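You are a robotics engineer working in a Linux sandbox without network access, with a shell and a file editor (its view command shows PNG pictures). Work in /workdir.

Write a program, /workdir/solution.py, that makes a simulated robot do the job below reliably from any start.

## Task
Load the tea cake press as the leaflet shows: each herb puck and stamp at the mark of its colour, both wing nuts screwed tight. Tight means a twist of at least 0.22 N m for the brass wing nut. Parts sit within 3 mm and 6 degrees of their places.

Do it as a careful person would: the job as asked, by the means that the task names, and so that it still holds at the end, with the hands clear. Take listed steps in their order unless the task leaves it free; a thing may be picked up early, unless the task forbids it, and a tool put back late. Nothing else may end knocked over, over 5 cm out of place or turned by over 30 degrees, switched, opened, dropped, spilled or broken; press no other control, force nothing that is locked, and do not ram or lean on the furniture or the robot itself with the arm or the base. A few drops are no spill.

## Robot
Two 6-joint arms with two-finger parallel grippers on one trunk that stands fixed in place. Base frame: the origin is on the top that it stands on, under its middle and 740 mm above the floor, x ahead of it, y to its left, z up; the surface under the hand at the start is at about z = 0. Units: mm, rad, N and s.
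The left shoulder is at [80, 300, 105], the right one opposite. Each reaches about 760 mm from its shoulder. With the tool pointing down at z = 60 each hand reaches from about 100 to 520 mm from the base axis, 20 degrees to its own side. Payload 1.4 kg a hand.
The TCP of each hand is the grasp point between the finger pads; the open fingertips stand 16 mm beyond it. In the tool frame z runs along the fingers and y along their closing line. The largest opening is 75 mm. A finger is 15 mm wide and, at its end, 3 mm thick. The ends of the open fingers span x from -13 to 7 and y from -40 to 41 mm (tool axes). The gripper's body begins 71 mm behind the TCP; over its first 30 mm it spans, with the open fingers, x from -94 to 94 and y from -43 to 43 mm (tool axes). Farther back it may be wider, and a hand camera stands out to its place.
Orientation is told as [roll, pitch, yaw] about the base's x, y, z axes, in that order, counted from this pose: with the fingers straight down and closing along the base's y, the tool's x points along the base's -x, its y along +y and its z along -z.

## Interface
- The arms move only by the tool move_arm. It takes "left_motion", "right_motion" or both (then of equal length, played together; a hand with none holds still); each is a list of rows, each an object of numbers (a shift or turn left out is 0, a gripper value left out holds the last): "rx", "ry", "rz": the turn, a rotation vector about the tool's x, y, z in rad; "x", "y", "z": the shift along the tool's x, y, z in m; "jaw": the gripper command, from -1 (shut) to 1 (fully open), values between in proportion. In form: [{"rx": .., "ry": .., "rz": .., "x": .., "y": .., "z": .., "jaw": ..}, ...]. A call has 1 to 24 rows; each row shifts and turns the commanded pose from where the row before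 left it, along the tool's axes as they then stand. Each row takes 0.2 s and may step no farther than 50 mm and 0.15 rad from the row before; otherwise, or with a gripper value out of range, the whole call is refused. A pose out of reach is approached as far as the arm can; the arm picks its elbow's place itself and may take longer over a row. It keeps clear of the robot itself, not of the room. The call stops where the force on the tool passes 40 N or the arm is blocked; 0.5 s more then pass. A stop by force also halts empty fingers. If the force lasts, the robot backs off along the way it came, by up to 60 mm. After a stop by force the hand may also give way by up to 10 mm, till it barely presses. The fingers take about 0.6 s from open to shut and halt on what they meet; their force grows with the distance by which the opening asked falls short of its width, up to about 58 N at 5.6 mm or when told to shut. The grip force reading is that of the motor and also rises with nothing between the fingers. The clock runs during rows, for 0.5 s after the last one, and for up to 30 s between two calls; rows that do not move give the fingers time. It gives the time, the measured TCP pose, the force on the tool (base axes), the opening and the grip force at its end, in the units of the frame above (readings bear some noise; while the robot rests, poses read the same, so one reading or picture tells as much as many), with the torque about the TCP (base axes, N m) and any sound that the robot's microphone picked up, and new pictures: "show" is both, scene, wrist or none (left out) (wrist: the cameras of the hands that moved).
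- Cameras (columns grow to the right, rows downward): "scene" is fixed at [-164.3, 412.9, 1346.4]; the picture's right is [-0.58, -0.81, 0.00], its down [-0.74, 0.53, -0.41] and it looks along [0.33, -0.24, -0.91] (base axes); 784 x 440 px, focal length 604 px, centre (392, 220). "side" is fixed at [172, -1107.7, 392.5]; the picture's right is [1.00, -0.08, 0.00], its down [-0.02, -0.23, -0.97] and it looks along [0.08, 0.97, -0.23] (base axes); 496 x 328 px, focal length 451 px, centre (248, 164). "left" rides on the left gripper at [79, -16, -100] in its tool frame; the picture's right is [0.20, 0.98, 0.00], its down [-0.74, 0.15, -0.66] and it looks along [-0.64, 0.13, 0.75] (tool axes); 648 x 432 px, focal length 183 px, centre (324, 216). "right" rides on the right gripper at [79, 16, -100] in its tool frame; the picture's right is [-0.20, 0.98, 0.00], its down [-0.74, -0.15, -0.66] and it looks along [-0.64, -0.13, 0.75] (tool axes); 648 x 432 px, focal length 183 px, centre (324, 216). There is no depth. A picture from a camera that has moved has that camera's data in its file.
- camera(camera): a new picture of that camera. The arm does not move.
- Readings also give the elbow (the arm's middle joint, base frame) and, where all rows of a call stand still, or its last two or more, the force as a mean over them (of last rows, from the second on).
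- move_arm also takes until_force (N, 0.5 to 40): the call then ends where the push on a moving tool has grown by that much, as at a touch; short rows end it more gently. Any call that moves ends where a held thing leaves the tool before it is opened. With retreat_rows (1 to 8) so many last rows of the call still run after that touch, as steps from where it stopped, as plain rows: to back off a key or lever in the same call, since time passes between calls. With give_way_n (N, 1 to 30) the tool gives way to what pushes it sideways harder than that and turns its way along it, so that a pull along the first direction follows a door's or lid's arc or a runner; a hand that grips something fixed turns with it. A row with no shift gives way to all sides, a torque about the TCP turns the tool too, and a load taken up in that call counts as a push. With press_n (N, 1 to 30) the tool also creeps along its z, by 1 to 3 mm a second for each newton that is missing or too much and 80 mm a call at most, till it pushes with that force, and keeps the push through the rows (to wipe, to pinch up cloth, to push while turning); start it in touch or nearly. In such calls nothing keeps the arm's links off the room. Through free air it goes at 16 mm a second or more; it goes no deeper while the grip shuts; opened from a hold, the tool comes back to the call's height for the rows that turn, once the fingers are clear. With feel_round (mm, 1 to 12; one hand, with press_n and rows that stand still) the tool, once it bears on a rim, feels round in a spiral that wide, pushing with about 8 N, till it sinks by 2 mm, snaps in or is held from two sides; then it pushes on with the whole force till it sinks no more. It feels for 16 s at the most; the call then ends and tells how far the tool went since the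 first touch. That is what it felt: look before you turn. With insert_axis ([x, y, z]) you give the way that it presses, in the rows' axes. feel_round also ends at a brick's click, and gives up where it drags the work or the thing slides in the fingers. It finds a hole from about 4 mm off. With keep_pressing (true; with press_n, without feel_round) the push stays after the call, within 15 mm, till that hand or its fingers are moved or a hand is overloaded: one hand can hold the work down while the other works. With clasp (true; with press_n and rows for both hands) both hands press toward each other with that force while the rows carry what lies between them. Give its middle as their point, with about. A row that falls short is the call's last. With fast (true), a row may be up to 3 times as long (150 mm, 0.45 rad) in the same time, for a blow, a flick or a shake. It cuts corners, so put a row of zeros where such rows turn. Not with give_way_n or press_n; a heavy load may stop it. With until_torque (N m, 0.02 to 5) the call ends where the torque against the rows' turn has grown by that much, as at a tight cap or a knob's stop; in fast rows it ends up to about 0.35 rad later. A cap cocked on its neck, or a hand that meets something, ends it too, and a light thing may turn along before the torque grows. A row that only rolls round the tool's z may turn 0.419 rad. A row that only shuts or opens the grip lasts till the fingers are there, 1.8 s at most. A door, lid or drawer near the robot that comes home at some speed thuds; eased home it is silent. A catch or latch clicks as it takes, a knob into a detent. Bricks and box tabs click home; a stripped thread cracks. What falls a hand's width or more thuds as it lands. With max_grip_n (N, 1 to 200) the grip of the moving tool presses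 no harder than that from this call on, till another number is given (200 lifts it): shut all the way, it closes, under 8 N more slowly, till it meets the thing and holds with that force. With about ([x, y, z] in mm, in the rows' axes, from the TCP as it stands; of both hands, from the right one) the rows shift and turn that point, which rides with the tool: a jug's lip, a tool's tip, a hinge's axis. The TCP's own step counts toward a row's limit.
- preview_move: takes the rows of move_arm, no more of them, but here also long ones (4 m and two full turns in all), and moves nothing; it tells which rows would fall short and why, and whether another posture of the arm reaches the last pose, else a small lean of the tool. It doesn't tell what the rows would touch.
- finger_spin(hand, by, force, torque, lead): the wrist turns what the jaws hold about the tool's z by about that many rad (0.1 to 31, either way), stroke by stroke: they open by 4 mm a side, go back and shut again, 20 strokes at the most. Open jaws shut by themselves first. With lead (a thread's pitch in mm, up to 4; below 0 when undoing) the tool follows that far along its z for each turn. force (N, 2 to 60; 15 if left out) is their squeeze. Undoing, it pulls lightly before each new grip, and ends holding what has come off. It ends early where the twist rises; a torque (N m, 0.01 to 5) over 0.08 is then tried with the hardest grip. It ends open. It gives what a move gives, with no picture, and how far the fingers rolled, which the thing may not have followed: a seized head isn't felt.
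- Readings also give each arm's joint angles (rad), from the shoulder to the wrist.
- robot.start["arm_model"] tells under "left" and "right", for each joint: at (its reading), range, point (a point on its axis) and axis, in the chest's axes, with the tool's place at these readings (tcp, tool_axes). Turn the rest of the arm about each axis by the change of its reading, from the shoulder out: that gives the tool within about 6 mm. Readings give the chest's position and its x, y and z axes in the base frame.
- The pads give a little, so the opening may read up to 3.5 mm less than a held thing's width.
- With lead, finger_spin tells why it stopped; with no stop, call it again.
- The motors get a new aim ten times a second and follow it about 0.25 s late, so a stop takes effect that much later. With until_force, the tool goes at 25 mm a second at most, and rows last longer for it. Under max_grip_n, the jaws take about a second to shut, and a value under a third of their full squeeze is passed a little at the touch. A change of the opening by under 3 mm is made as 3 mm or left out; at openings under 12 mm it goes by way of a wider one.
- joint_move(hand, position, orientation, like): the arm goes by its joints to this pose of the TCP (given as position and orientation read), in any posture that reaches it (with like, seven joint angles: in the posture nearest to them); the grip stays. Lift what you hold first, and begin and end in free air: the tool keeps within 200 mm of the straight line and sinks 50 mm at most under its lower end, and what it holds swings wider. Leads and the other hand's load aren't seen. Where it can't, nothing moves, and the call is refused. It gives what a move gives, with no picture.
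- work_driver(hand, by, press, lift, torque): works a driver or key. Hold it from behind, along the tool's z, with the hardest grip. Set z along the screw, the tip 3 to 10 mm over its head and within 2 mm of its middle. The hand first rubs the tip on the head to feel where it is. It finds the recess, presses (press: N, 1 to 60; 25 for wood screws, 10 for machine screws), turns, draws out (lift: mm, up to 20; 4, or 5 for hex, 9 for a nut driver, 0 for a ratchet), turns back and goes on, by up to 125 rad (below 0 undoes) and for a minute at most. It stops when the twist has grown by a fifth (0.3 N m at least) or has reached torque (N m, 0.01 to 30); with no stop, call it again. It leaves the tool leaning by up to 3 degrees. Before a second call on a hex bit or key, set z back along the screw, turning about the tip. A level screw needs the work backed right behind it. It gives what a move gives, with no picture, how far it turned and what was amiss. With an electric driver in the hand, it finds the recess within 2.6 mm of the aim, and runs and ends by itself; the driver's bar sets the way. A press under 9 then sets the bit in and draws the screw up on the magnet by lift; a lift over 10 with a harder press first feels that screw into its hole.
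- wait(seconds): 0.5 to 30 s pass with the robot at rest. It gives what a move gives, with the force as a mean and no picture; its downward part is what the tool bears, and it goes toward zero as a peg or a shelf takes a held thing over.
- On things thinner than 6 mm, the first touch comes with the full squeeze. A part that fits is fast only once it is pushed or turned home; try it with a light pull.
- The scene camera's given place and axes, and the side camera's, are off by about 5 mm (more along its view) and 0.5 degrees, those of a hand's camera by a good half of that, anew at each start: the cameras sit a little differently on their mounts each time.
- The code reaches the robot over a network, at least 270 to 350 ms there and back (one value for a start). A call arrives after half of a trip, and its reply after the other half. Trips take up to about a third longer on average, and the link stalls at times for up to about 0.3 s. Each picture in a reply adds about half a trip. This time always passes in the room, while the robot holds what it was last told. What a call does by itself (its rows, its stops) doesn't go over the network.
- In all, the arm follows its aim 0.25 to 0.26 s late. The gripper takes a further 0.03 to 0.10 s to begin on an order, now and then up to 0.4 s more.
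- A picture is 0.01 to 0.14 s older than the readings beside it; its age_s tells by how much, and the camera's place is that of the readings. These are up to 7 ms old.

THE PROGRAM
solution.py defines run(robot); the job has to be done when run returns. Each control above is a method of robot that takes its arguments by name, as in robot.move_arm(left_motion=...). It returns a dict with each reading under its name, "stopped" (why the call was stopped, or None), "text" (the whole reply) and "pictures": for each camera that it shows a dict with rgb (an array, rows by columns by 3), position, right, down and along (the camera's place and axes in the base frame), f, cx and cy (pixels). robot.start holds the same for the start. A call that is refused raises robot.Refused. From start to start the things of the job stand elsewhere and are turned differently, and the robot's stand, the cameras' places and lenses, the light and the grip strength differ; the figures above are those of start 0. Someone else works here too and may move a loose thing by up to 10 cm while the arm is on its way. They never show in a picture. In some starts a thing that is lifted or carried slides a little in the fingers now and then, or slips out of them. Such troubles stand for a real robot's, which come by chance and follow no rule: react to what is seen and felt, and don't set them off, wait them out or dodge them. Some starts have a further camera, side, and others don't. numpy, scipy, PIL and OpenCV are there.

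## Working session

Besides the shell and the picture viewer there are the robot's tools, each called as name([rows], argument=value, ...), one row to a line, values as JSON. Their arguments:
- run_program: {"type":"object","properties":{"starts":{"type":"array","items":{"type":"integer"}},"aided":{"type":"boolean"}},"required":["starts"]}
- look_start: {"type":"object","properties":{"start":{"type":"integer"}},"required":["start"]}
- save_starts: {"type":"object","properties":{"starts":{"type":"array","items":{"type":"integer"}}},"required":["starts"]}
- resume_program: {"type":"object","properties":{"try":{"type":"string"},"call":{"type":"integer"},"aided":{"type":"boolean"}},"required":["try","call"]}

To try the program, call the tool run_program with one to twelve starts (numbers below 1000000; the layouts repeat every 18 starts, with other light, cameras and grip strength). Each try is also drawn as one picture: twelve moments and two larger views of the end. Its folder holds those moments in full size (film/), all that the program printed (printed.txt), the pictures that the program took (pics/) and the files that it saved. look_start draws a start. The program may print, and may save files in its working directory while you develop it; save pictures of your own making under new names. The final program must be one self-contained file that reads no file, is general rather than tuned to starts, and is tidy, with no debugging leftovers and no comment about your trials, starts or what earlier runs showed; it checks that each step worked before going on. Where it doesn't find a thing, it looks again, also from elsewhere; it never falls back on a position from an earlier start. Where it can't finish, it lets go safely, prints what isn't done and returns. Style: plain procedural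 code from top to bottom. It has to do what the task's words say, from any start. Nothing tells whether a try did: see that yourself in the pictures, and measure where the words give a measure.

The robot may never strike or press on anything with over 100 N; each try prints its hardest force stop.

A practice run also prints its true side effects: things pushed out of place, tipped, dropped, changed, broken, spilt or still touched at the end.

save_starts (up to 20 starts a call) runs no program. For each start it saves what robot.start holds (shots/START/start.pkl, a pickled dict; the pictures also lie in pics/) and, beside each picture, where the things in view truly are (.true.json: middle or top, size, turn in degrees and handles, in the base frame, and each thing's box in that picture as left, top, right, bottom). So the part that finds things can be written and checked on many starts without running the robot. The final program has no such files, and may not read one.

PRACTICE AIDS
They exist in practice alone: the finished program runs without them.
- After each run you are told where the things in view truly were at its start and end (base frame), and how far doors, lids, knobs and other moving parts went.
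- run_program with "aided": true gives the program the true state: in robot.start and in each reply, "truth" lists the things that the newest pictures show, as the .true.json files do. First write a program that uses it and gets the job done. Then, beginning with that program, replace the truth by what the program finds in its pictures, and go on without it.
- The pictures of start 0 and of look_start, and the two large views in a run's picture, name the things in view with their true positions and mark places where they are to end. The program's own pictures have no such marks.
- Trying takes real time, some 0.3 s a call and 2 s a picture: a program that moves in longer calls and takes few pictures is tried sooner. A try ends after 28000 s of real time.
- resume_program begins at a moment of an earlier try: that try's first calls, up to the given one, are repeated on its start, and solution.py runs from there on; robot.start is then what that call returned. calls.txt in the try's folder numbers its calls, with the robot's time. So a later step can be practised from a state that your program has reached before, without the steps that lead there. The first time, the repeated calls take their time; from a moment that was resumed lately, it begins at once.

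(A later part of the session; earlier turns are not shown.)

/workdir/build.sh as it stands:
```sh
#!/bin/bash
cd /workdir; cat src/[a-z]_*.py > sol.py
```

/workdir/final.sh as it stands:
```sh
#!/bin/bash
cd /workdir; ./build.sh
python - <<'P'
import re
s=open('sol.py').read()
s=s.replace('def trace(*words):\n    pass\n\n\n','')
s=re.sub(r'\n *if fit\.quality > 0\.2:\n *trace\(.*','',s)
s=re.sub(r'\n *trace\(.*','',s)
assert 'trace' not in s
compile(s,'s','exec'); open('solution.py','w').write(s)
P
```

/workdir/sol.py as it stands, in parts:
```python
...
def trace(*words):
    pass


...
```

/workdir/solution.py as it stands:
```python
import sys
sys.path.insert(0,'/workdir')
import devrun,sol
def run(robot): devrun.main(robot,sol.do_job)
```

View /workdir/runs/027_start114/film.png

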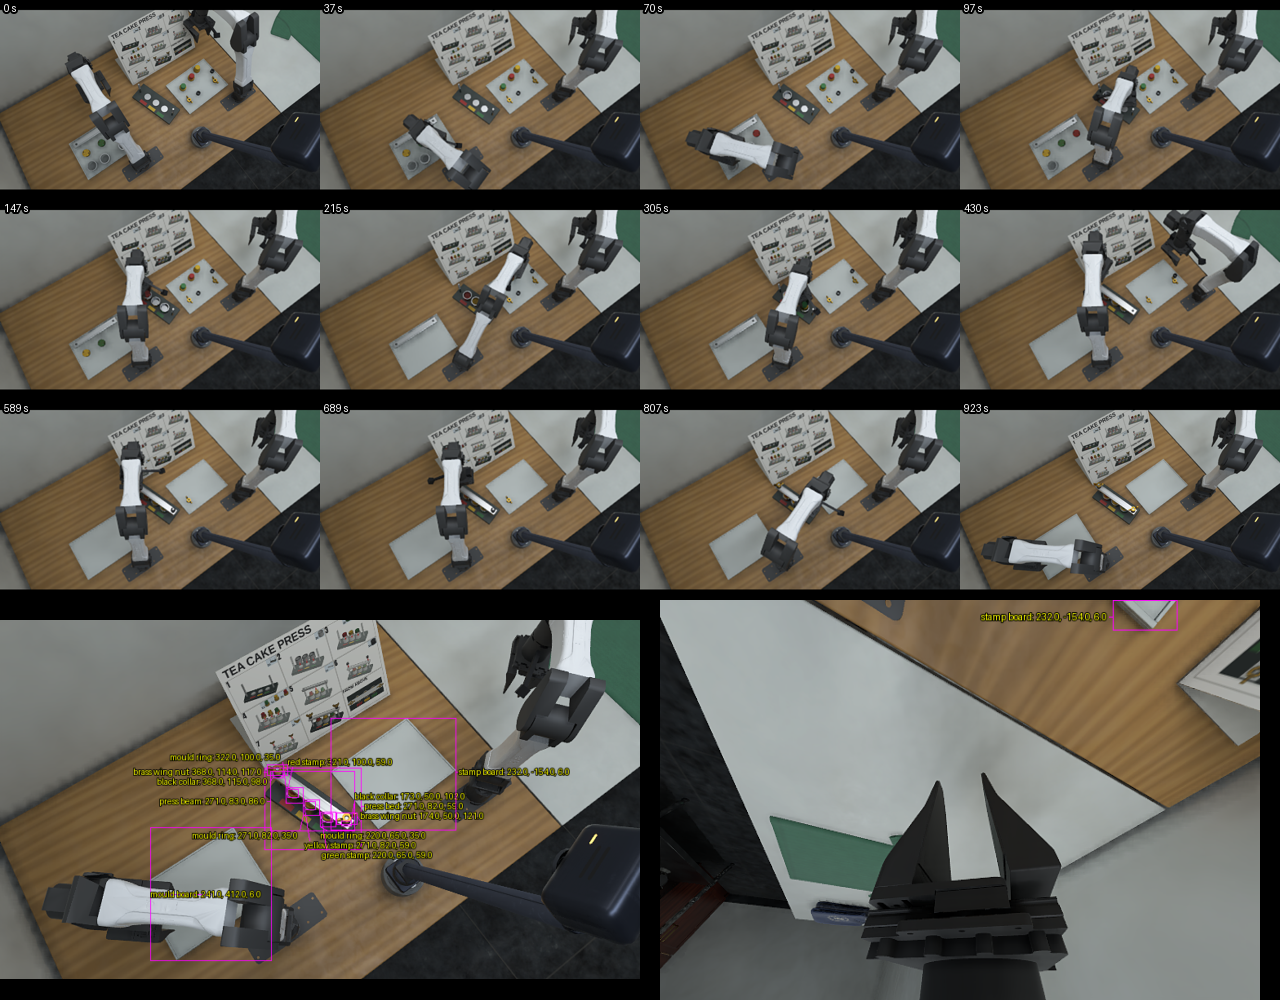

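```bash
cd /workdir && sed -i "s/assert 'trace' not in s/assert not re.search(r'(?<!np\\\\.)trace',s)/" final.sh && cat final.sh | tail -4; sed -n '534,1040p' runs/027_start114/trace.txt | grep -v "landmark\| > move_arm.*fast\|^[0-9]* part" | cut -c1-210 | head -330
```

```text
s=re.sub(r'\n *trace\(.*','',s)
assert not re.search(r'(?<!np\.)trace',s)
compile(s,'s','exec'); open('solution.py','w').write(s)
P
157 STEP placing collar 2 369.00
159 plans 2.08
160 > move_arm right 16  [249.8 -272.1 65.8] F [-0.4 0.7 0.4] Mz -0.02 gap 40.00 0.00 
161 > move_arm right 2  [249.5 -271.8 44.4] F [0.7 -0.4 0.8] Mz 0.00 gap 40.00 0.10 
162 > move_arm right 1  [248.9 -271.3 32.1] F [-0.5 -0.5 2.0] Mz 0.02 gap 40.00 0.00 
163 > move_arm right 1  [247.6 -271.7 30.0] F [0.4 0.8 0.2] Mz 0.00 gap 40.00 0.00 
164 > move_arm right 1 {'max_grip_n': 50} [247.9 -274.0 29.5] F [-1.2 -1.8 -0.5] Mz 0.02 gap 25.20 43.50 
164 gripped collar 25.20 [1.0 -2.4 0.7 | 0.7 0.3 -0.7]
165 > move_arm right 1  [247.9 -276.8 30.0] F [0.7 -2.1 2.7] Mz 0.02 gap 40.00 0.20 
165 MISHAP the fingers missed the collar
166 > move_arm left 1  [364.6 113.2 171.1] F [-2.0 1.7 -4.1] Mz 0.01 gap 28.70 0.10 
167 > move_arm right 3  [247.7 -274.6 89.5] F [-2.2 0.1 -1.4] Mz 0.01 gap 40.00 0.00 
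168 > move_arm right 6  [235.7 -270.7 172.1] F [-1.3 -1.0 -1.4] Mz -0.04 gap 75.10 0.10 
168 candidate collar None 0.81 1.00 1.00 [242.7 -272.1 7.9] True True 0.89
169 plans 2.18
170 > move_arm right 10  [246.4 -269.3 66.9] F [0.1 -0.8 0.0] Mz 0.00 gap 39.70 0.00 
171 > move_arm right 2  [247.8 -271.4 46.1] F [-1.4 0.1 -0.4] Mz 0.02 gap 39.70 0.10 
172 > move_arm right 2  [248.1 -271.6 29.8] F [-2.0 -0.4 -1.4] Mz -0.05 gap 39.70 0.00 
173 > move_arm right 1 {'max_grip_n': 50} [245.6 -274.6 29.5] F [1.2 0.9 -0.4] Mz 0.37 gap 27.30 43.50 
173 gripped collar 27.30 [1.7 -3.2 0.6 | 0.3 0.7 -2.0]
174 > move_arm right 1  [245.6 -273.5 29.3] F [0.3 -0.7 1.0] Mz 0.03 gap 40.30 0.10 
174 MISHAP the fingers missed the collar
175 > move_arm right 3  [246.8 -274.1 90.7] F [-3.1 -0.3 -2.1] Mz -0.07 gap 40.30 0.10 
176 > move_arm right 9  [237.8 -270.0 171.8] F [-1.4 -0.4 -1.2] Mz 0.02 gap 75.10 0.10 
176 candidate collar None 0.79 1.00 1.00 [240.4 -272.4 7.7] True True 0.90
177 plans 2.30
178 > move_arm right 14  [244.5 -270.3 66.2] F [-0.7 0.5 0.8] Mz -0.01 gap 40.00 0.10 
179 > move_arm right 2  [244.2 -271.6 44.9] F [1.4 0.1 1.4] Mz 0.02 gap 40.00 0.10 
180 > move_arm right 1  [246.2 -269.4 31.8] F [-0.8 -0.4 7.2] Mz -0.05 gap 40.00 0.00 
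181 > move_arm right 1  [245.9 -269.2 31.7] F [1.0 -0.3 10.2] Mz 0.06 gap 40.00 0.00 
182 > move_arm right 1  [245.6 -270.3 31.5] F [0.2 1.5 14.8] Mz -0.01 gap 40.00 0.00 
183 > move_arm right 1 {'max_grip_n': 50} [232.2 -283.9 31.2] F [3.2 -1.1 4.3] Mz 0.00 gap 0.00 43.80 stopped in row 1 (right hand): the held thing left the tool; the commanded pose is now the measured one
183 gripped collar 0.00 [1.3 -18.9 -1.7 | 4.7 -0.4 -2.2]
184 > move_arm right 1  [234.1 -282.0 30.8] F [1.6 0.0 1.4] Mz 0.01 gap 40.00 0.10 
184 MISHAP the fingers missed the collar
185 > move_arm right 2  [234.7 -282.2 90.5] F [-1.4 -0.2 -1.2] Mz -0.01 gap 40.00 0.10 
186 > move_arm right 13  [233.6 -268.1 172.2] F [-1.2 -0.5 -1.5] Mz 0.01 gap 75.10 0.10 
186 candidate collar None 0.86 1.00 1.00 [217.1 -269.6 7.6] True True 1.00
187 plans 2.51
188 > move_arm right 18  [222.6 -265.8 66.3] F [-0.2 0.7 1.0] Mz 0.00 gap 40.00 0.10 
189 > move_arm right 2  [223.8 -268.7 44.8] F [-0.1 0.3 1.2] Mz -0.03 gap 40.00 0.10 
190 > move_arm right 1  [222.8 -266.6 31.0] F [0.0 -0.7 1.1] Mz 0.01 gap 40.00 0.10 
191 > move_arm right 1 {'max_grip_n': 50} [222.8 -267.1 30.1] F [0.0 0.4 -0.3] Mz 0.03 gap 20.30 46.20 
191 gripped collar 20.30 [0.5 -0.3 0.0 | 0.3 -0.2 0.1]
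192 > move_arm right 2  [222.4 -266.5 48.5] F [0.6 -0.7 -1.6] Mz 0.01 gap 20.30 46.00 
194 > move_arm left 18  [195.4 471.1 170.6] F [1.4 1.7 1.1] Mz -0.02 gap 28.70 0.10 
195 > move_arm right 24  [227.2 -80.4 174.5] F [-1.5 -2.6 -2.4] Mz -0.03 gap 20.30 46.40 
196 > move_arm right 13  [157.8 55.6 157.3] F [0.5 1.9 1.5] Mz -0.05 gap 20.30 46.20 
196 held collar 0.40 0.65 0.57 [-0.8 0.0 0.1 | 0.0 -0.3 0.0]
196 slid collar 0.40 [-1.1 0.1 0.4 | 0.0 -0.2 0.0]
196 ERR [-2.1 7.1 39.5 | 0.2 1.5 -0.1]
197 > move_arm right 2  [164.3 60.1 147.5] F [1.6 4.9 1.7] Mz 0.00 gap 20.30 46.30 
197 held collar 0.38 0.63 0.57 [-0.9 0.0 0.2 | 0.0 -0.1 -0.0]
197 slid collar 0.40 [-1.3 0.1 0.5 | 0.0 0.0 -0.0]
197 ERR [1.2 -0.2 29.1 | -0.1 -0.1 0.4]
198 > move_arm right 2  [163.9 60.1 147.9] F [-0.3 -0.9 -1.1] Mz 0.04 gap 20.30 46.80 
198 held collar 0.40 0.61 0.57 [-0.8 0.0 0.1 | -0.0 -0.2 0.0]
198 slid collar 0.40 [-1.1 0.1 0.3 | -0.0 -0.2 0.0]
198 ERR [1.4 0.1 29.3 | -0.2 -0.2 -0.0]
199 > move_arm right 2  [165.3 58.4 148.9] F [-0.6 -1.9 -1.0] Mz -0.04 gap 20.30 46.30 
199 held collar 0.36 0.67 0.57 [-0.8 0.0 0.1 | 0.0 -0.4 -0.0]
199 slid collar 0.36 [-1.0 0.1 0.2 | 0.0 -0.7 -0.0]
199 ERR [-0.7 -0.3 30.6 | 0.1 -0.1 -0.1]
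200 > move_arm right 7 {'until_force': 12} [164.2 59.0 117.0] F [0.4 3.8 4.9] Mz -0.02 gap 20.30 46.50 
200 held collar 0.00 0.78 0.00 [0.0 0.0 0.0 | 0.0 0.0 0.0]
200 ERR [-0.4 -0.1 -1.1 | 0.3 -0.3 -0.3]
200 inserted 0.41 -1.11 [0.0 0.0 0.0]
201 > move_arm right 1  [164.0 58.8 116.5] F [0.5 1.9 1.8] Mz 0.00 gap 29.30 0.10 
202 > move_arm right 3  [164.7 57.8 158.7] F [-0.7 -1.9 -1.6] Mz 0.00 gap 29.30 0.10 
202 sits collar 0.61 0.44 [-0.2 0.3 -1.2 | -0.2 -0.0 0.0]
202 STEP screwing on nut 1 467.50
202 plans inf
203 relay [242.0 -60.0 8.0] 1.64
204 > move_arm right 22  [200.8 -243.1 75.7] F [-0.1 0.2 0.8] Mz 0.00 gap 39.40 0.10 
205 > move_arm right 2  [198.0 -243.2 53.2] F [0.8 -0.2 0.9] Mz -0.01 gap 39.40 0.00 
206 > move_arm right 2  [196.6 -241.7 30.1] F [1.0 0.0 0.6] Mz 0.01 gap 39.40 0.10 
207 > move_arm right 1  [197.2 -242.0 28.6] F [-1.4 -0.3 0.2] Mz -0.02 gap 39.40 0.10 
208 > move_arm right 1 {'max_grip_n': 58} [196.8 -242.2 28.9] F [-2.2 0.3 -0.5] Mz -0.04 gap 19.70 57.80 
208 gripped nut 19.70 [0.6 -0.1 -0.0 | 0.2 0.2 -0.1]
209 > move_arm right 2  [197.3 -241.6 47.2] F [-1.9 -0.6 -1.2] Mz 0.02 gap 19.70 58.00 
210 > move_arm right 18  [237.9 -51.2 42.8] F [1.9 1.9 0.3] Mz -0.01 gap 19.70 57.10 
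210 held nut 0.24 1.00 0.69 [-0.4 0.1 -0.1 | -0.0 0.1 -0.8]
210 slid nut 0.51 [-0.9 0.1 0.4 | -0.1 0.8 19.5]
211 > move_arm right 4 {'until_force': 12} [241.5 -46.8 29.6] F [2.4 1.6 5.9] Mz 0.01 gap 19.70 57.60 
212 > move_arm right 1  [240.9 -47.4 28.7] F [-0.1 0.6 0.8] Mz 0.03 gap 32.80 0.00 
213 > move_arm right 2  [241.3 -48.0 56.4] F [-0.9 -0.5 -1.7] Mz 0.03 gap 32.80 0.00 
214 > move_arm right 23  [194.6 -473.8 170.1] F [0.2 -0.3 0.3] Mz 0.02 gap 32.80 0.10 
215 > move_arm left 24  [245.4 -69.0 129.1] F [3.2 -6.6 1.6] Mz 0.03 gap 38.60 0.20 
216 > move_arm left 3  [247.4 -71.0 77.5] F [0.3 -0.9 0.5] Mz 0.01 gap 38.60 0.10 
217 > move_arm left 2  [245.1 -62.4 55.1] F [1.1 -2.7 0.1] Mz -0.01 gap 38.60 0.20 
218 > move_arm left 2  [244.5 -62.5 33.2] F [-0.6 3.6 0.6] Mz 0.01 gap 38.60 0.00 
219 > move_arm left 1  [244.4 -61.9 31.5] F [-0.6 0.9 0.2] Mz 0.00 gap 38.60 0.00 
220 > move_arm left 1 {'max_grip_n': 58} [243.9 -62.3 30.8] F [0.6 -0.1 1.2] Mz -0.02 gap 18.60 58.10 
220 gripped nut 18.60 [0.5 -0.7 0.7 | -0.1 -0.2 0.0]
221 > move_arm left 2  [243.2 -61.2 49.3] F [0.3 -0.6 -2.2] Mz -0.05 gap 18.60 57.90 
222 > move_arm left 22  [362.8 115.2 154.8] F [-2.3 0.5 -2.2] Mz -0.01 gap 18.60 58.20 
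222 held nut 0.38 0.97 0.65 [-0.0 -0.1 -0.0 | -0.1 0.2 -0.2]
222 slid nut 0.38 [-0.1 -0.1 -0.0 | -0.1 0.3 -0.2]
222 ERR [-2.3 -0.0 28.7 | 0.2 0.6 -0.0]
223 > move_arm left 2  [364.9 115.0 140.9] F [3.5 -2.0 1.6] Mz 0.00 gap 18.60 57.60 
223 held nut 0.39 0.99 0.65 [0.0 -0.0 -0.1 | -0.2 -0.0 -0.4]
223 slid nut 0.40 [0.3 -0.0 -0.3 | -0.2 -0.2 -0.5]
223 ERR [-0.5 0.8 14.5 | 0.2 0.0 -0.2]
224 > move_arm left 2  [365.7 114.3 142.4] F [1.8 -1.1 0.2] Mz -0.02 gap 18.60 58.20 
224 held nut 0.38 0.98 0.65 [-0.1 -0.0 -0.0 | -0.0 0.1 -0.2]
224 slid nut 0.38 [-0.1 -0.0 -0.1 | -0.1 0.2 -0.2]
224 ERR [0.5 0.4 15.6 | 0.3 -0.1 0.3]
225 > move_arm left 3 {'until_force': 12} [364.4 113.0 135.0] F [-0.9 -0.1 2.5] Mz -0.01 gap 18.60 57.70 
225 held nut 0.48 0.98 0.65 [0.3 -0.1 -0.3 | 0.1 0.5 0.2]
225 slid nut 0.47 [0.4 -0.1 -0.4 | 0.2 0.6 0.2]
225 ERR [0.5 -1.3 8.5 | 0.1 0.2 0.8]
225 inserted 1.42 -0.01 [0.0 0.0 0.0]
226 > move_arm left 1  [364.3 113.1 134.9] F [2.7 -1.7 7.0] Mz 0.02 gap 18.60 57.40 
227 > move_arm left 13 {'until_torque': 0.25} [367.3 114.0 134.3] F [1.7 0.1 5.6] Mz 0.10 gap 18.60 57.60 
228 > move_arm left 1  [367.0 114.0 134.1] F [0.2 -0.3 -1.5] Mz -0.04 gap 60.30 0.00 
229 nut 0.65 [0.9 0.2 2.3 | 0.0 0.1 0.4] [-100.8 1.9 116.3] 0.51
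230 > move_arm left 1  [367.1 109.8 135.0] F [-0.7 0.0 -1.4] Mz 0.00 gap 60.30 0.00 
231 > move_arm left 1 {'max_grip_n': 25} [367.1 109.8 135.5] F [-0.6 0.8 -0.2] Mz -0.02 gap 19.10 22.80 
232 > move_arm left 1  [367.1 109.9 135.2] F [3.6 -2.0 5.4] Mz -0.01 gap 19.10 22.40 
234 > move_arm left 1  [366.4 112.9 134.4] F [-0.7 -0.4 -0.4] Mz 0.03 gap 60.30 0.00 
235 nut 0.60 [-0.0 0.1 -0.2 | -0.0 -0.1 0.6] [-100.6 1.8 115.4] 1.51
236 > move_arm left 1  [366.8 109.1 134.2] F [-0.6 -0.1 -0.6] Mz 0.02 gap 60.30 0.10 
237 > move_arm left 1 {'max_grip_n': 25} [366.7 109.3 134.2] F [0.4 0.6 0.5] Mz 0.03 gap 19.10 23.40 
238 > move_arm left 1  [366.7 109.4 134.1] F [2.8 -2.4 5.5] Mz -0.01 gap 19.10 23.50 
240 > move_arm left 1  [367.4 111.8 132.5] F [-2.4 1.2 -1.4] Mz -0.02 gap 60.30 0.00 
241 nut 0.59 [0.1 -0.2 0.4 | 0.1 0.0 1.0] [-100.4 1.7 115.0] 2.52
242 > move_arm left 1  [367.1 108.5 132.9] F [-2.7 2.5 -1.1] Mz -0.03 gap 60.30 0.10 
243 > move_arm left 1 {'max_grip_n': 25} [366.6 109.4 133.0] F [-3.2 1.7 -1.1] Mz -0.01 gap 19.10 21.70 
244 > move_arm left 1  [366.4 109.2 132.8] F [3.6 -2.7 7.6] Mz 0.02 gap 19.10 22.20 
246 > move_arm left 1  [367.4 113.0 131.2] F [-2.0 0.4 0.1] Mz 0.03 gap 60.00 0.10 
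247 nut 0.59 [0.3 0.1 -0.6 | 0.0 -0.0 1.2] [-100.6 1.4 113.7] 3.52
248 > move_arm left 1  [366.3 110.2 131.8] F [0.5 0.6 -0.2] Mz -0.02 gap 60.00 0.10 
249 > move_arm left 1 {'max_grip_n': 25} [366.8 109.7 132.2] F [-0.2 0.0 -0.5] Mz 0.02 gap 19.10 23.10 
250 > move_arm left 1  [366.7 109.5 132.1] F [3.3 -2.1 4.2] Mz 0.00 gap 19.10 22.90 
252 > move_arm left 1  [367.0 113.7 130.2] F [1.2 0.0 1.0] Mz -0.02 gap 60.00 0.00 
253 nut 0.57 [0.3 -0.0 0.2 | 0.1 0.1 1.0] [-100.3 1.6 113.1] 4.53
254 > move_arm left 1  [367.3 110.0 131.8] F [-0.9 0.0 -1.0] Mz -0.02 gap 60.00 0.10 
255 > move_arm left 1 {'max_grip_n': 25} [366.9 110.3 132.2] F [-0.9 0.6 -0.7] Mz 0.02 gap 19.10 22.60 
256 > move_arm left 1  [367.4 110.5 131.9] F [3.1 -3.0 6.6] Mz 0.04 gap 19.10 22.90 
258 > move_arm left 1  [367.2 112.6 129.5] F [1.0 -0.6 1.1] Mz 0.04 gap 59.70 0.00 
259 nut 0.60 [0.1 -0.0 0.0 | -0.0 -0.0 0.8] [-100.4 1.5 112.4] 5.53
260 > move_arm left 1  [367.2 110.1 132.0] F [-2.4 0.5 -1.7] Mz 0.01 gap 59.70 0.10 
261 > move_arm left 1 {'max_grip_n': 25} [366.8 109.9 132.0] F [0.7 -1.1 -0.7] Mz -0.02 gap 19.10 23.20 
263 > move_arm left 1  [367.0 112.6 130.8] F [-0.6 0.3 0.1] Mz 0.01 gap 60.30 0.10 
264 nut 0.63 [0.3 0.1 0.3 | 0.1 0.0 1.1] [-100.3 1.8 111.9] 6.54
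265 > move_arm left 1  [366.9 108.9 130.8] F [-2.6 2.6 -1.7] Mz -0.01 gap 60.30 0.00 
266 > move_arm left 1 {'max_grip_n': 25} [367.0 110.0 130.7] F [-0.2 0.7 -0.2] Mz 0.01 gap 19.10 22.90 
268 > move_arm left 1  [367.9 111.9 130.4] F [0.9 0.4 0.4] Mz 0.02 gap 59.70 0.10 
269 nut 0.59 [0.2 -0.0 -0.0 | -0.1 -0.0 1.4] [-100.5 1.7 111.2] 7.54
270 > move_arm left 1  [366.8 109.4 130.6] F [1.6 -1.2 0.2] Mz -0.03 gap 59.70 0.10 
271 > move_arm left 1 {'max_grip_n': 25} [366.5 109.2 130.4] F [1.0 0.8 -0.1] Mz 0.00 gap 19.10 22.10 
273 > move_arm left 1  [368.0 113.2 130.0] F [-1.2 0.4 -1.7] Mz 0.00 gap 60.30 0.00 
274 nut 0.60 [0.1 -0.2 -0.2 | 0.0 0.1 0.5] [-100.3 1.5 110.2] 8.55
275 > move_arm left 1  [367.0 110.2 129.1] F [-0.7 -0.1 -1.0] Mz 0.02 gap 60.30 0.10 
276 > move_arm left 1 {'max_grip_n': 25} [367.2 110.3 129.0] F [4.0 -2.7 3.2] Mz 0.02 gap 19.10 22.90 
278 > move_arm left 1  [367.2 114.0 128.0] F [-0.7 0.3 -1.0] Mz 0.04 gap 60.00 0.00 
279 nut 0.58 [-0.2 -0.0 0.2 | -0.1 -0.1 1.1] [-100.1 1.7 109.7] 9.55
280 > move_arm left 1  [366.9 109.6 128.4] F [-2.5 0.8 -1.9] Mz 0.00 gap 60.00 0.10 
281 > move_arm left 1 {'max_grip_n': 25} [366.8 109.7 128.4] F [-0.1 -0.5 0.0] Mz 0.03 gap 19.10 22.70 
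283 > move_arm left 1  [369.0 113.6 127.0] F [-1.9 1.1 -1.0] Mz -0.01 gap 59.70 0.00 
284 nut 0.56 [0.2 -0.1 0.4 | 0.1 0.0 0.8] [-99.9 1.8 109.3] 10.56
285 > move_arm left 1  [366.4 109.3 128.5] F [-3.9 2.3 -2.1] Mz -0.04 gap 59.70 0.00 
286 > move_arm left 1 {'max_grip_n': 25} [366.3 109.3 127.8] F [1.4 1.5 0.6] Mz 0.03 gap 19.10 22.40 
288 > move_arm left 1  [367.3 113.2 127.0] F [-1.0 -0.3 -0.7] Mz 0.05 gap 60.00 0.10 
289 nut 0.57 [0.3 -0.2 -0.2 | -0.1 -0.0 1.8] [-100.2 1.7 108.3] 11.57
290 > move_arm left 1  [365.7 109.9 126.1] F [2.5 -0.8 1.6] Mz 0.02 gap 60.00 0.10 
291 > move_arm left 1 {'max_grip_n': 25} [366.5 109.5 126.4] F [4.4 -2.8 3.9] Mz 0.04 gap 19.10 22.50 
293 > move_arm left 1  [366.5 113.3 125.6] F [1.8 -0.5 1.2] Mz 0.02 gap 60.30 0.00 
294 nut 0.58 [-0.2 0.1 -0.0 | -0.0 -0.1 1.7] [-100.4 1.7 107.5] 12.58
295 > move_arm left 1  [367.5 109.3 127.2] F [-0.7 0.7 -0.9] Mz 0.00 gap 60.30 0.10 
296 > move_arm left 1 {'max_grip_n': 25} [367.1 110.3 126.4] F [0.2 0.6 0.2] Mz 0.01 gap 19.10 22.80 
298 > move_arm left 1  [366.3 113.2 125.8] F [-1.9 0.5 -0.4] Mz 0.04 gap 60.30 0.10 
299 nut 0.56 [1.6 -1.0 -0.7 | -0.1 -0.0 1.2] [-102.3 1.2 106.1] 13.54
299 STEP screwing on nut 2 707.00
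300 plans 3.49
301 > move_arm left 18  [183.2 -72.5 75.4] F [0.0 -1.7 1.5] Mz 0.03 gap 29.30 0.00 
302 > move_arm left 2  [181.5 -73.6 58.4] F [0.3 -0.1 0.9] Mz 0.02 gap 29.30 0.10 
303 > move_arm left 2  [180.4 -74.2 31.7] F [0.1 0.2 0.2] Mz -0.03 gap 29.30 0.00 
304 > move_arm left 1 {'max_grip_n': 58} [180.8 -73.7 30.6] F [-0.2 1.8 -0.4] Mz 0.02 gap 18.60 57.70 
304 gripped nut 18.60 [-0.1 0.2 1.5 | 0.1 -0.1 -0.4]
305 > move_arm left 2  [181.7 -73.9 49.4] F [-0.3 1.9 -2.5] Mz 0.03 gap 18.60 58.10 
307 > move_arm left 19  [168.4 46.0 152.9] F [-0.2 -1.7 -0.2] Mz 0.05 gap 18.60 58.10 
307 held nut 0.32 0.89 0.65 [0.3 0.0 0.2 | 0.1 0.5 -0.7]
307 slid nut 0.34 [0.3 0.0 0.2 | 0.1 0.5 -0.7]
307 ERR [-1.0 -0.4 24.6 | 0.7 1.0 -0.9]
308 > move_arm left 2  [169.3 44.0 144.9] F [0.1 -0.7 0.5] Mz -0.01 gap 18.60 58.00 
308 held nut 0.39 0.90 0.65 [0.5 -0.0 0.1 | -0.0 0.7 -0.6]
308 slid nut 0.39 [0.2 -0.1 0.3 | -0.1 1.2 -0.7]
308 ERR [1.5 -1.0 16.0 | 0.1 0.3 -0.3]
309 > move_arm left 2  [169.6 46.2 145.2] F [0.5 -1.4 0.8] Mz -0.01 gap 18.60 57.80 
309 held nut 0.41 0.90 0.65 [0.6 -0.0 -0.0 | -0.0 0.7 -0.6]
309 slid nut 0.41 [0.5 -0.0 0.1 | -0.1 1.0 -0.8]
309 ERR [-0.1 0.0 16.1 | -0.1 0.1 0.2]
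310 > move_arm left 3 {'until_force': 12} [168.6 45.3 135.6] F [1.8 -3.8 2.9] Mz -0.05 gap 18.60 57.80 
310 held nut 0.57 0.91 0.65 [0.4 -0.0 -0.0 | 0.1 1.1 -0.6]
310 ERR [0.2 -0.9 6.2 | -0.2 0.1 0.4]
310 inserted 0.92 -2.35 [0.0 0.0 0.0]
311 > move_arm left 1  [168.8 45.5 135.4] F [0.7 -3.6 3.8] Mz -0.02 gap 18.60 58.60 
312 > move_arm left 13 {'until_torque': 0.25} [169.9 45.3 134.5] F [0.7 -2.7 4.5] Mz 0.05 gap 18.60 58.10 
313 > move_arm left 1  [170.3 45.4 134.6] F [0.8 0.1 -0.3] Mz 0.00 gap 59.70 0.10 
314 nut 0.61 [0.2 0.9 1.8 | -0.1 0.1 1.9] [102.8 1.2 113.4] 0.53
315 > move_arm left 1  [167.2 42.4 136.6] F [-1.0 2.9 -1.8] Mz -0.01 gap 59.70 0.00 
316 > move_arm left 1 {'max_grip_n': 25} [167.5 42.1 136.4] F [1.0 -2.2 1.6] Mz -0.08 gap 19.10 22.30 
317 > move_arm left 1  [167.2 42.2 135.9] F [-0.7 2.5 0.2] Mz -0.02 gap 19.10 22.50 
319 > move_arm left 1  [172.9 46.6 134.3] F [-1.7 -0.5 1.4] Mz 0.04 gap 59.70 0.00 
320 nut 0.55 [0.0 -0.2 -0.2 | 0.0 -0.0 1.6] [102.8 1.4 112.5] 1.55
321 > move_arm left 1  [167.7 41.9 135.5] F [-1.4 1.7 -1.1] Mz 0.02 gap 59.70 0.00 
322 > move_arm left 1 {'max_grip_n': 25} [167.6 42.2 135.2] F [-1.0 2.1 -0.2] Mz 0.03 gap 19.10 22.80 
324 > move_arm left 1  [170.9 44.5 134.1] F [1.1 -0.1 1.1] Mz 0.00 gap 60.00 0.10 
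325 nut 0.56 [-0.2 0.1 0.3 | -0.0 0.0 1.4] [102.6 1.5 112.1] 2.56
326 > move_arm left 1  [167.8 42.2 135.3] F [-0.7 3.1 -2.2] Mz 0.02 gap 60.00 0.00 
327 > move_arm left 1 {'max_grip_n': 25} [168.0 42.6 135.0] F [0.1 -0.6 -0.4] Mz 0.02 gap 19.10 22.60 
329 > move_arm left 1  [173.1 45.2 134.4] F [0.4 -0.8 0.3] Mz -0.01 gap 59.70 0.10 
330 nut 0.55 [-0.1 0.1 0.1 | 0.0 -0.0 1.2] [102.7 1.4 111.4] 3.56
331 > move_arm left 1  [167.0 42.2 133.8] F [0.1 2.2 -0.9] Mz -0.01 gap 59.70 0.20 
332 > move_arm left 1 {'max_grip_n': 25} [167.3 42.1 133.9] F [-0.9 2.1 -0.7] Mz 0.04 gap 19.10 21.90 
334 > move_arm left 1  [172.6 45.1 133.5] F [-0.4 0.7 -0.8] Mz 0.00 gap 60.00 0.10 
335 nut 0.54 [-0.0 0.1 -0.2 | -0.1 0.0 1.6] [102.7 1.5 110.4] 4.57
336 > move_arm left 1  [167.0 43.0 133.0] F [0.1 -1.4 0.0] Mz -0.02 gap 60.00 0.10 
337 > move_arm left 1 {'max_grip_n': 25} [167.6 42.4 133.4] F [0.0 0.8 1.1] Mz 0.00 gap 19.10 22.20 
339 > move_arm left 1  [171.8 45.9 132.3] F [-0.9 0.8 0.3] Mz 0.03 gap 60.00 0.00 
340 nut 0.55 [-0.1 -0.1 0.3 | -0.0 0.0 1.7] [102.8 1.6 110.0] 5.58
341 > move_arm left 1  [166.4 43.0 132.5] F [1.0 -2.1 0.7] Mz 0.01 gap 60.00 0.00 
342 > move_arm left 1  [167.6 43.0 132.9] F [-0.3 0.0 -0.4] Mz 0.01 gap 60.00 0.10 
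343 > move_arm left 1 {'max_grip_n': 25} [168.4 42.7 133.1] F [-0.3 -0.2 0.3] Mz -0.05 gap 19.10 22.50 
345 > move_arm left 1  [171.2 45.2 131.7] F [0.5 -1.8 0.2] Mz 0.04 gap 60.30 0.10 
346 nut 0.61 [0.1 0.0 -1.1 | -0.0 0.0 2.6] [102.9 1.6 108.1] 6.59
347 > move_arm left 1  [167.9 42.6 132.8] F [-0.1 -2.3 1.1] Mz 0.00 gap 60.30 0.00 
348 > move_arm left 1 {'max_grip_n': 25} [167.5 42.1 132.3] F [-1.2 -0.6 0.1] Mz -0.04 gap 19.10 22.90 
350 > move_arm left 1  [165.8 44.3 132.6] F [0.4 0.4 -0.8] Mz -0.04 gap 60.30 0.00 
351 nut 0.59 [0.5 -1.0 -0.3 | 0.0 0.0 1.3] [102.4 0.6 107.6] 6.89
351 STEP tightening nut 2 to 0.25 N m 832.30
352 > move_arm left 1  [166.2 44.1 132.6] F [-0.3 0.3 -1.9] Mz -0.02 gap 60.30 0.00 
353 > move_arm left 1 {'max_grip_n': 58} [166.6 44.6 132.6] F [-0.5 1.9 -0.9] Mz 0.03 gap 18.60 57.70 
354 > move_arm left 24 {'until_torque': 0.21} [167.2 45.7 132.5] F [1.2 -0.6 2.3] Mz -0.11 gap 18.60 58.10 stopped in row 6 (left hand): the torque grew by the amount asked; the commanded pose is now the measur
355 > move_arm left 1  [167.4 45.7 132.5] F [-1.1 2.3 0.3] Mz 0.15 gap 18.60 57.60 
355 M 0.15 7.03
356 > move_arm left 1  [166.7 45.6 132.6] F [0.2 -1.9 2.5] Mz 0.16 gap 18.60 58.10 
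356 M 0.16 7.05
357 > move_arm left 1  [167.7 46.0 132.5] F [-1.9 2.6 0.6] Mz 0.22 gap 18.60 57.60 
357 M 0.22 7.07
358 > move_arm left 1  [167.3 45.9 132.5] F [-0.3 -1.1 0.6] Mz 0.13 gap 18.60 57.80 
358 M 0.13 7.09
359 > move_arm left 1  [167.5 46.1 132.5] F [1.5 -2.9 2.5] Mz 0.17 gap 18.60 57.90 
359 M 0.17 7.11
360 > move_arm left 1  [167.3 46.0 132.4] F [-1.1 3.7 0.0] Mz 0.22 gap 18.60 58.00 
360 M 0.22 7.13
361 > move_arm left 1  [168.1 46.7 132.5] F [-1.8 0.3 -0.9] Mz 0.27 gap 18.60 58.00 
361 M 0.27 7.15
362 > move_arm left 1  [168.1 46.9 132.4] F [0.3 -1.2 1.1] Mz 0.06 gap 60.30 0.00 
363 nut 0.60 [0.4 0.3 0.2 | -0.0 0.0 0.3] [102.8 0.2 107.6] 7.15
363 STEP tightening nut 1 to 0.45 N m 849.80
364 > move_arm left 24  [368.3 111.8 147.5] F [0.6 0.2 0.5] Mz 0.00 gap 60.30 0.30 
364 nut 0.60 [-1.0 -0.2 1.0 | -0.1 -0.1 0.3] [-101.8 2.0 107.1] 13.54
365 > move_arm left 4  [365.9 108.6 125.2] F [2.7 -0.6 1.4] Mz -0.03 gap 60.30 0.00 
365 nut 0.60 [0.4 0.3 -0.3 | -0.1 -0.0 0.5] [-101.8 1.5 106.8] 13.54
366 > move_arm left 1  [366.6 108.4 126.2] F [-2.2 0.6 -1.7] Mz -0.02 gap 60.30 0.00 
367 > move_arm left 1 {'max_grip_n': 58} [366.8 109.1 126.6] F [-0.3 -0.7 0.4] Mz 0.04 gap 18.60 57.90 
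368 > move_arm left 24 {'until_torque': 0.21} [366.5 109.0 126.6] F [0.4 0.7 0.3] Mz -0.03 gap 18.60 58.60 stopped in row 2 (left hand): the torque grew by the amount asked; the commanded pose is now the measur
369 > move_arm left 1  [366.9 109.3 126.6] F [1.1 -1.4 3.7] Mz 0.36 gap 18.60 58.10 
369 M 0.36 13.55
370 > move_arm left 1  [366.4 108.4 126.9] F [-0.6 -0.9 -0.4] Mz 0.20 gap 18.60 58.00 
370 M 0.20 13.57
371 > move_arm left 1  [366.2 108.4 126.9] F [1.7 -2.2 2.0] Mz 0.26 gap 18.60 58.30 
371 M 0.26 13.59
372 > move_arm left 1  [366.0 108.4 126.8] F [3.5 -2.6 4.1] Mz 0.32 gap 18.60 57.90 
372 M 0.32 13.61
373 > move_arm left 1  [365.9 108.5 126.7] F [2.2 -2.1 4.2] Mz 0.37 gap 18.60 57.80 
373 M 0.37 13.62
374 > move_arm left 1  [365.7 108.5 126.6] F [0.6 -1.2 1.0] Mz 0.46 gap 18.60 57.70 
374 M 0.46 13.64
375 > move_arm left 1  [366.4 109.4 127.0] F [-0.8 0.8 -1.2] Mz 0.01 gap 60.00 0.00 
376 nut 0.61 [0.8 0.4 -1.0 | -0.1 -0.0 2.9] [-102.3 0.8 105.7] 13.64
376 STEP tightening nut 2 to 0.45 N m 871.90
377 > move_arm left 20  [166.2 46.3 154.8] F [1.9 -2.0 0.9] Mz 0.02 gap 60.00 0.00 
377 nut 0.70 [-0.3 -0.2 -0.6 | -0.0 0.0 0.9] [102.5 0.5 107.0] 7.15
378 > move_arm left 4  [168.1 45.5 130.8] F [0.8 -2.1 0.9] Mz 0.03 gap 60.00 0.10 
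378 nut 0.61 [-0.4 -0.5 0.0 | 0.0 -0.0 -0.2] [102.1 0.9 107.0] 7.15
379 > move_arm left 1  [169.8 45.4 130.5] F [-0.8 1.7 -1.5] Mz 0.02 gap 60.00 0.00 
380 > move_arm left 1 {'max_grip_n': 58} [169.0 44.8 130.2] F [-2.0 2.2 0.8] Mz -0.02 gap 18.60 58.20 
381 > move_arm left 16 {'until_torque': 0.21} [168.9 44.8 130.3] F [0.2 0.2 0.0] Mz -0.09 gap 18.60 58.20 stopped in row 2 (left hand): the torque grew by the amount asked; the commanded pose is now the measure
382 > move_arm left 1  [169.0 44.8 130.3] F [-1.7 1.3 0.5] Mz 0.18 gap 18.60 58.00 
382 M 0.18 7.16
383 > move_arm left 1  [168.9 44.9 130.3] F [-1.6 0.8 0.1] Mz 0.29 gap 18.60 58.30 
383 M 0.29 7.18
384 > move_arm left 1  [168.8 44.7 130.2] F [-3.6 3.4 0.0] Mz 0.21 gap 18.60 58.30 
384 M 0.21 7.20
385 > move_arm left 1  [168.2 44.8 130.4] F [-0.2 -2.8 1.4] Mz 0.27 gap 18.60 57.50 
385 M 0.27 7.21
386 > move_arm left 1  [168.5 44.9 130.3] F [-1.2 -1.2 1.3] Mz 0.38 gap 18.60 58.00 
386 M 0.38 7.23
387 > move_arm left 1  [168.4 44.9 130.4] F [1.1 -3.9 2.1] Mz 0.35 gap 18.60 58.50 
387 M 0.35 7.25
388 > move_arm left 1  [168.4 44.8 130.2] F [-2.2 2.9 -0.5] Mz 0.34 gap 18.60 57.90 
388 M 0.34 7.27
389 > move_arm left 1  [169.4 45.1 129.9] F [-3.2 4.2 -0.8] Mz 0.41 gap 18.60 58.20 
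389 M 0.41 7.29
390 > move_arm left 1  [168.3 44.8 130.2] F [-0.7 2.3 0.5] Mz 0.30 gap 18.60 58.20 
390 M 0.30 7.31
391 > move_arm left 1  [169.4 45.2 130.1] F [-2.9 3.5 0.2] Mz 0.46 gap 18.60 57.70 
391 M 0.46 7.33
392 > move_arm left 1  [169.4 44.7 130.2] F [0.4 -0.2 0.4] Mz 0.02 gap 59.70 0.10 
393 nut 0.61 [0.1 1.4 1.0 | 0.0 -0.1 0.6] [103.2 0.1 107.8] 7.33
393 STEP tightening nut 1 to 0.45 N m 897.60
394 > move_arm left 24  [370.4 112.1 171.5] F [-4.4 2.5 -3.1] Mz 0.00 gap 59.70 0.10 
395 > move_arm left 2  [369.6 112.4 146.7] F [1.8 -1.7 0.4] Mz 0.02 gap 59.70 0.20 
395 nut 0.56 [-1.8 0.6 1.3 | -0.0 -0.0 1.1] [-100.5 1.3 107.0] 13.64
396 > move_arm left 4  [366.7 107.4 126.5] F [2.8 -0.8 0.4] Mz -0.03 gap 59.70 0.00 
396 nut 0.54 [0.4 0.3 -0.6 | -0.0 0.1 0.3] [-100.7 0.8 106.5] 13.64
397 > move_arm left 1  [366.5 109.7 125.0] F [1.9 -2.0 1.2] Mz 0.04 gap 59.70 0.10 
398 > move_arm left 1 {'max_grip_n': 58} [366.6 109.6 125.2] F [-2.0 0.6 0.8] Mz 0.02 gap 18.60 57.90 
399 > move_arm left 24 {'until_torque': 0.21} [366.2 109.3 125.1] F [1.7 -1.4 1.2] Mz -0.05 gap 18.60 58.00 stopped in row 2 (left hand): the torque grew by the amount asked; the commanded pose is now the measu
400 > move_arm left 1  [365.8 108.8 125.3] F [3.5 -4.3 4.8] Mz 0.28 gap 18.60 57.80 
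400 M 0.28 13.65
401 > move_arm left 1  [365.7 108.9 125.4] F [2.5 -3.8 1.2] Mz 0.52 gap 18.80 57.90 
401 M 0.52 13.66
402 > move_arm left 1  [365.3 109.2 124.9] F [1.1 -1.0 1.0] Mz 0.04 gap 60.30 0.10 
403 nut 0.59 [1.1 -1.2 0.5 | -0.0 -0.0 2.9] [-102.3 1.2 107.0] 13.66
404 > move_arm left 2  [364.1 109.1 169.7] F [-3.7 3.6 -3.2] Mz 0.00 gap 60.30 0.00 
405 > move_arm left 18  [200.3 472.8 170.8] F [1.9 1.9 1.7] Mz 0.01 gap 60.30 0.00 
```

```bash
cd /workdir && cat > t_turns.py <<'P'
import sys,glob,re,numpy as np
for f in sorted(sum([glob.glob(f'runs/{g}/trace.txt') for g in sys.argv[1:]],[])):
    L=open(f).read().split('\n'); S={0:[],1:[]}
    for l in L:
        m=re.match(r'(\d+) nut ([\d.]+) \[.*?\] \[(\S+) (\S+) (\S+)\] (\S+)',l)
        if m:
            x,y,z,t=map(float,m.groups()[2:]); S[int(x>0)].append((z,t,x,y,float(m.group(2))))
    if not(S[0] and S[1]): continue
    t=[S[i][-1][1]*.75 for i in(0,1)]; a,b=max(t),min(t)
    # start height implied by the later sightings
    h=[np.median([z+tt*.75 for z,tt,*_ in S[i]]) for i in(0,1)]
    tr={}
    for l in L:
        m=re.match(r'\d+ TRUTH (nut|collar) \[(\S+) (\S+) (\S+)\]',l)
        if m: tr[m.group(1),int(float(m.group(2))>0)]=float(m.group(4))
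    print(f.split('/')[1],'depth %.2f %.2f  c %.2f'%(*t,(4.9*a+b)/5.9),' first z %.1f %.1f'%tuple(S[i][0][0]+.75*S[i][0][1] for i in(0,1)),' implied %.1f %.1f'%tuple(h),'truth',[tr.get((k,i)) for k in('nut','collar') for i in(0,1)], 'tight' if any('M 0.4' in l or 'M 0.5' in l for l in L) else '')
P
python t_turns.py '02*' '01[5-9]*'
```

```text
015_start1 depth 9.66 9.44  c 9.62  first z 116.3 115.5  implied 116.3 115.0 truth [106.0, 105.0, 92.0, 91.0] tight
016_start1 depth 10.10 9.05  c 9.92  first z 117.0 115.5  implied 116.6 115.4 truth [105.0, 106.0, 92.0, 92.0] tight
017_start20 depth 9.35 9.56  c 9.53  first z 116.0 115.7  implied 116.0 115.4 truth [106.0, 105.0, 92.0, 91.0] tight
017_start24 depth 10.08 7.27  c 9.60  first z 116.4 114.1  implied 116.6 114.0 truth [105.0, 107.0, 91.0, 93.0] tight
017_start27 depth 8.71 9.77  c 9.59  first z 115.5 115.2  implied 115.4 115.1 truth [106.0, 105.0, 92.0, 91.0] tight
022_start37 depth 8.91 9.55  c 9.45  first z 114.9 115.6  implied 115.8 115.1 truth [106.0, 105.0, 92.0, 91.0] tight
022_start40 depth 8.77 9.67  c 9.52  first z 115.4 114.7  implied 115.3 114.6 truth [106.0, 105.0, 92.0, 91.0] tight
022_start43 depth 9.27 9.64  c 9.58  first z 115.8 115.0  implied 115.7 114.7 truth [106.0, 105.0, 92.0, 91.0] tight
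025_start46 depth 8.83 9.40  c 9.31  first z 115.4 115.3  implied 114.9 115.1 truth [106.0, 105.0, 92.0, 91.0] tight
025_start48 depth 9.29 9.64  c 9.58  first z 114.4 114.7  implied 115.5 114.2 truth [106.0, 105.0, 92.0, 91.0] tight
025_start49 depth 8.88 9.62  c 9.49  first z 115.0 115.2  implied 115.6 116.0 truth [106.0, 105.0, 92.0, 91.0] tight
025_start50 depth 8.80 9.52  c 9.40  first z 115.7 114.3  implied 114.8 113.7 truth [106.0, 105.0, 92.0, 91.0] tight
025_start51 depth 8.62 9.78  c 9.58  first z 115.2 114.3  implied 115.0 114.5 truth [106.0, 105.0, 92.0, 91.0] tight
025_start52 depth 8.75 9.52  c 9.39  first z 114.5 114.8  implied 114.5 114.5 truth [106.0, 105.0, 92.0, 91.0] tight
025_start53 depth 8.70 9.44  c 9.31  first z 114.8 114.6  implied 114.9 115.5 truth [106.0, 105.0, 92.0, 91.0] tight
025_start54 depth 8.60 9.49  c 9.34  first z 114.4 115.1  implied 114.6 115.1 truth [106.0, 105.0, 92.0, 91.0] tight
025_start57 depth 10.08 7.86  c 9.70  first z 115.3 113.2  implied 116.5 112.8 truth [105.0, 107.0, 91.0, 93.0] tight
025_start59 depth 9.31 9.64  c 9.58  first z 114.8 114.7  implied 115.5 115.0 truth [106.0, 105.0, 92.0, 91.0] tight
026_start44 depth 9.33 9.62  c 9.57  first z 115.7 115.0  implied 115.7 115.0 truth [106.0, 105.0, 92.0, 91.0] tight
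026_start65 depth 8.65 9.39  c 9.26  first z 115.0 113.9  implied 114.5 114.6 truth [106.0, 105.0, 92.0, 91.0] tight
027_start101 depth 9.18 0.66  c 7.74  first z 116.2 115.0  implied 116.0 114.5 truth [None, None, None, None] 
027_start114 depth 10.25 5.50  c 9.44  first z 116.7 113.8  implied 116.8 113.5 truth [None, None, None, None] tight
```

```bash
cd /workdir && cat t_view.py t_crop.py; python t_view.py 027_start114 160 161 171 179
```

```text
import sys,pickle,cv2,sol
from sol import *
from dev import *
L=loadlog(f'runs/{sys.argv[1]}/log.pkl'); by={r['call'][0]:r for r in L}
tiles=[]; z=2 if len(sys.argv)<=3 else 1
for n in map(int,sys.argv[2:]):
    r=by[n]; job=pickle.loads(by[n+1]['job']); job.reply=r
    arm=[a for a in job.arms if a.hand in r['pictures']][0]
    v=hand_view(job,arm); rgb=r['pictures'][arm.hand]['rgb']
    im=overlay(job,v,np.uint8(np.clip(rgb*1.2,0,255)),z); cv2.putText(im,str(n),(5,20),0,.7,(0,255,255),2); tiles.append(im)
if len(tiles)>1:
    while len(tiles)%2: tiles.append(tiles[0]*0)
    tiles=[np.hstack(tiles[i:i+2]) for i in range(0,len(tiles),2)]
cv2.imwrite('v/a.png',np.vstack(tiles))
"""t_crop.py run:call ... ; crops with the overlay as believed BEFORE the picture (b) or after (default)"""
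import sys,pickle,cv2,sol
from sol import *
from dev import *
tiles=[]; logs={}
for a in sys.argv[1:]:
    run,n,*f=a.split(':'); n=int(n)
    if run not in logs: logs[run]={r['call'][0]:r for r in pickle.load(open(f'runs/{run}/log.pkl','rb'))}
    by=logs[run]; r=dict(by[n]); r['pictures']={k:dict(q,rgb=cv2.imdecode(q['rgb'],1)) for k,q in r['pictures'].items()}
    job=pickle.loads(by[n if 'b' in f else n+1]['job']); job.reply=r
    if 'b' in f: note(job,r)
    arm=[a for a in job.arms if a.hand in r['pictures']][0]
    v=hand_view(job,arm); rgb=r['pictures'][arm.hand]['rgb']; z=5
    im=np.uint8(np.clip((rgb/255)**0.75*300,0,255))
    im=overlay(job,v,im,z) if 'n' not in f else cv2.resize(im[:,:,::-1],None,fx=z,fy=z,interpolation=cv2.INTER_CUBIC)
    c=project(v,apply(inv(mount_of(job,arm)),[[0,0,16]]))[0]*z
    x,y=int(c[0]),int(c[1]); t=im[max(y-190,0):y+170,x-180:x+180].copy()
    t=cv2.resize(t,(360,360)); cv2.putText(t,a[-9:],(5,20),0,.6,(0,255,255),2); tiles.append(t)
while len(tiles)%4: tiles.append(tiles[0]*0)
cv2.imwrite('v/a.png',np.vstack([np.hstack(tiles[i:i+4]) for i in range(0,len(tiles),4)]))
```

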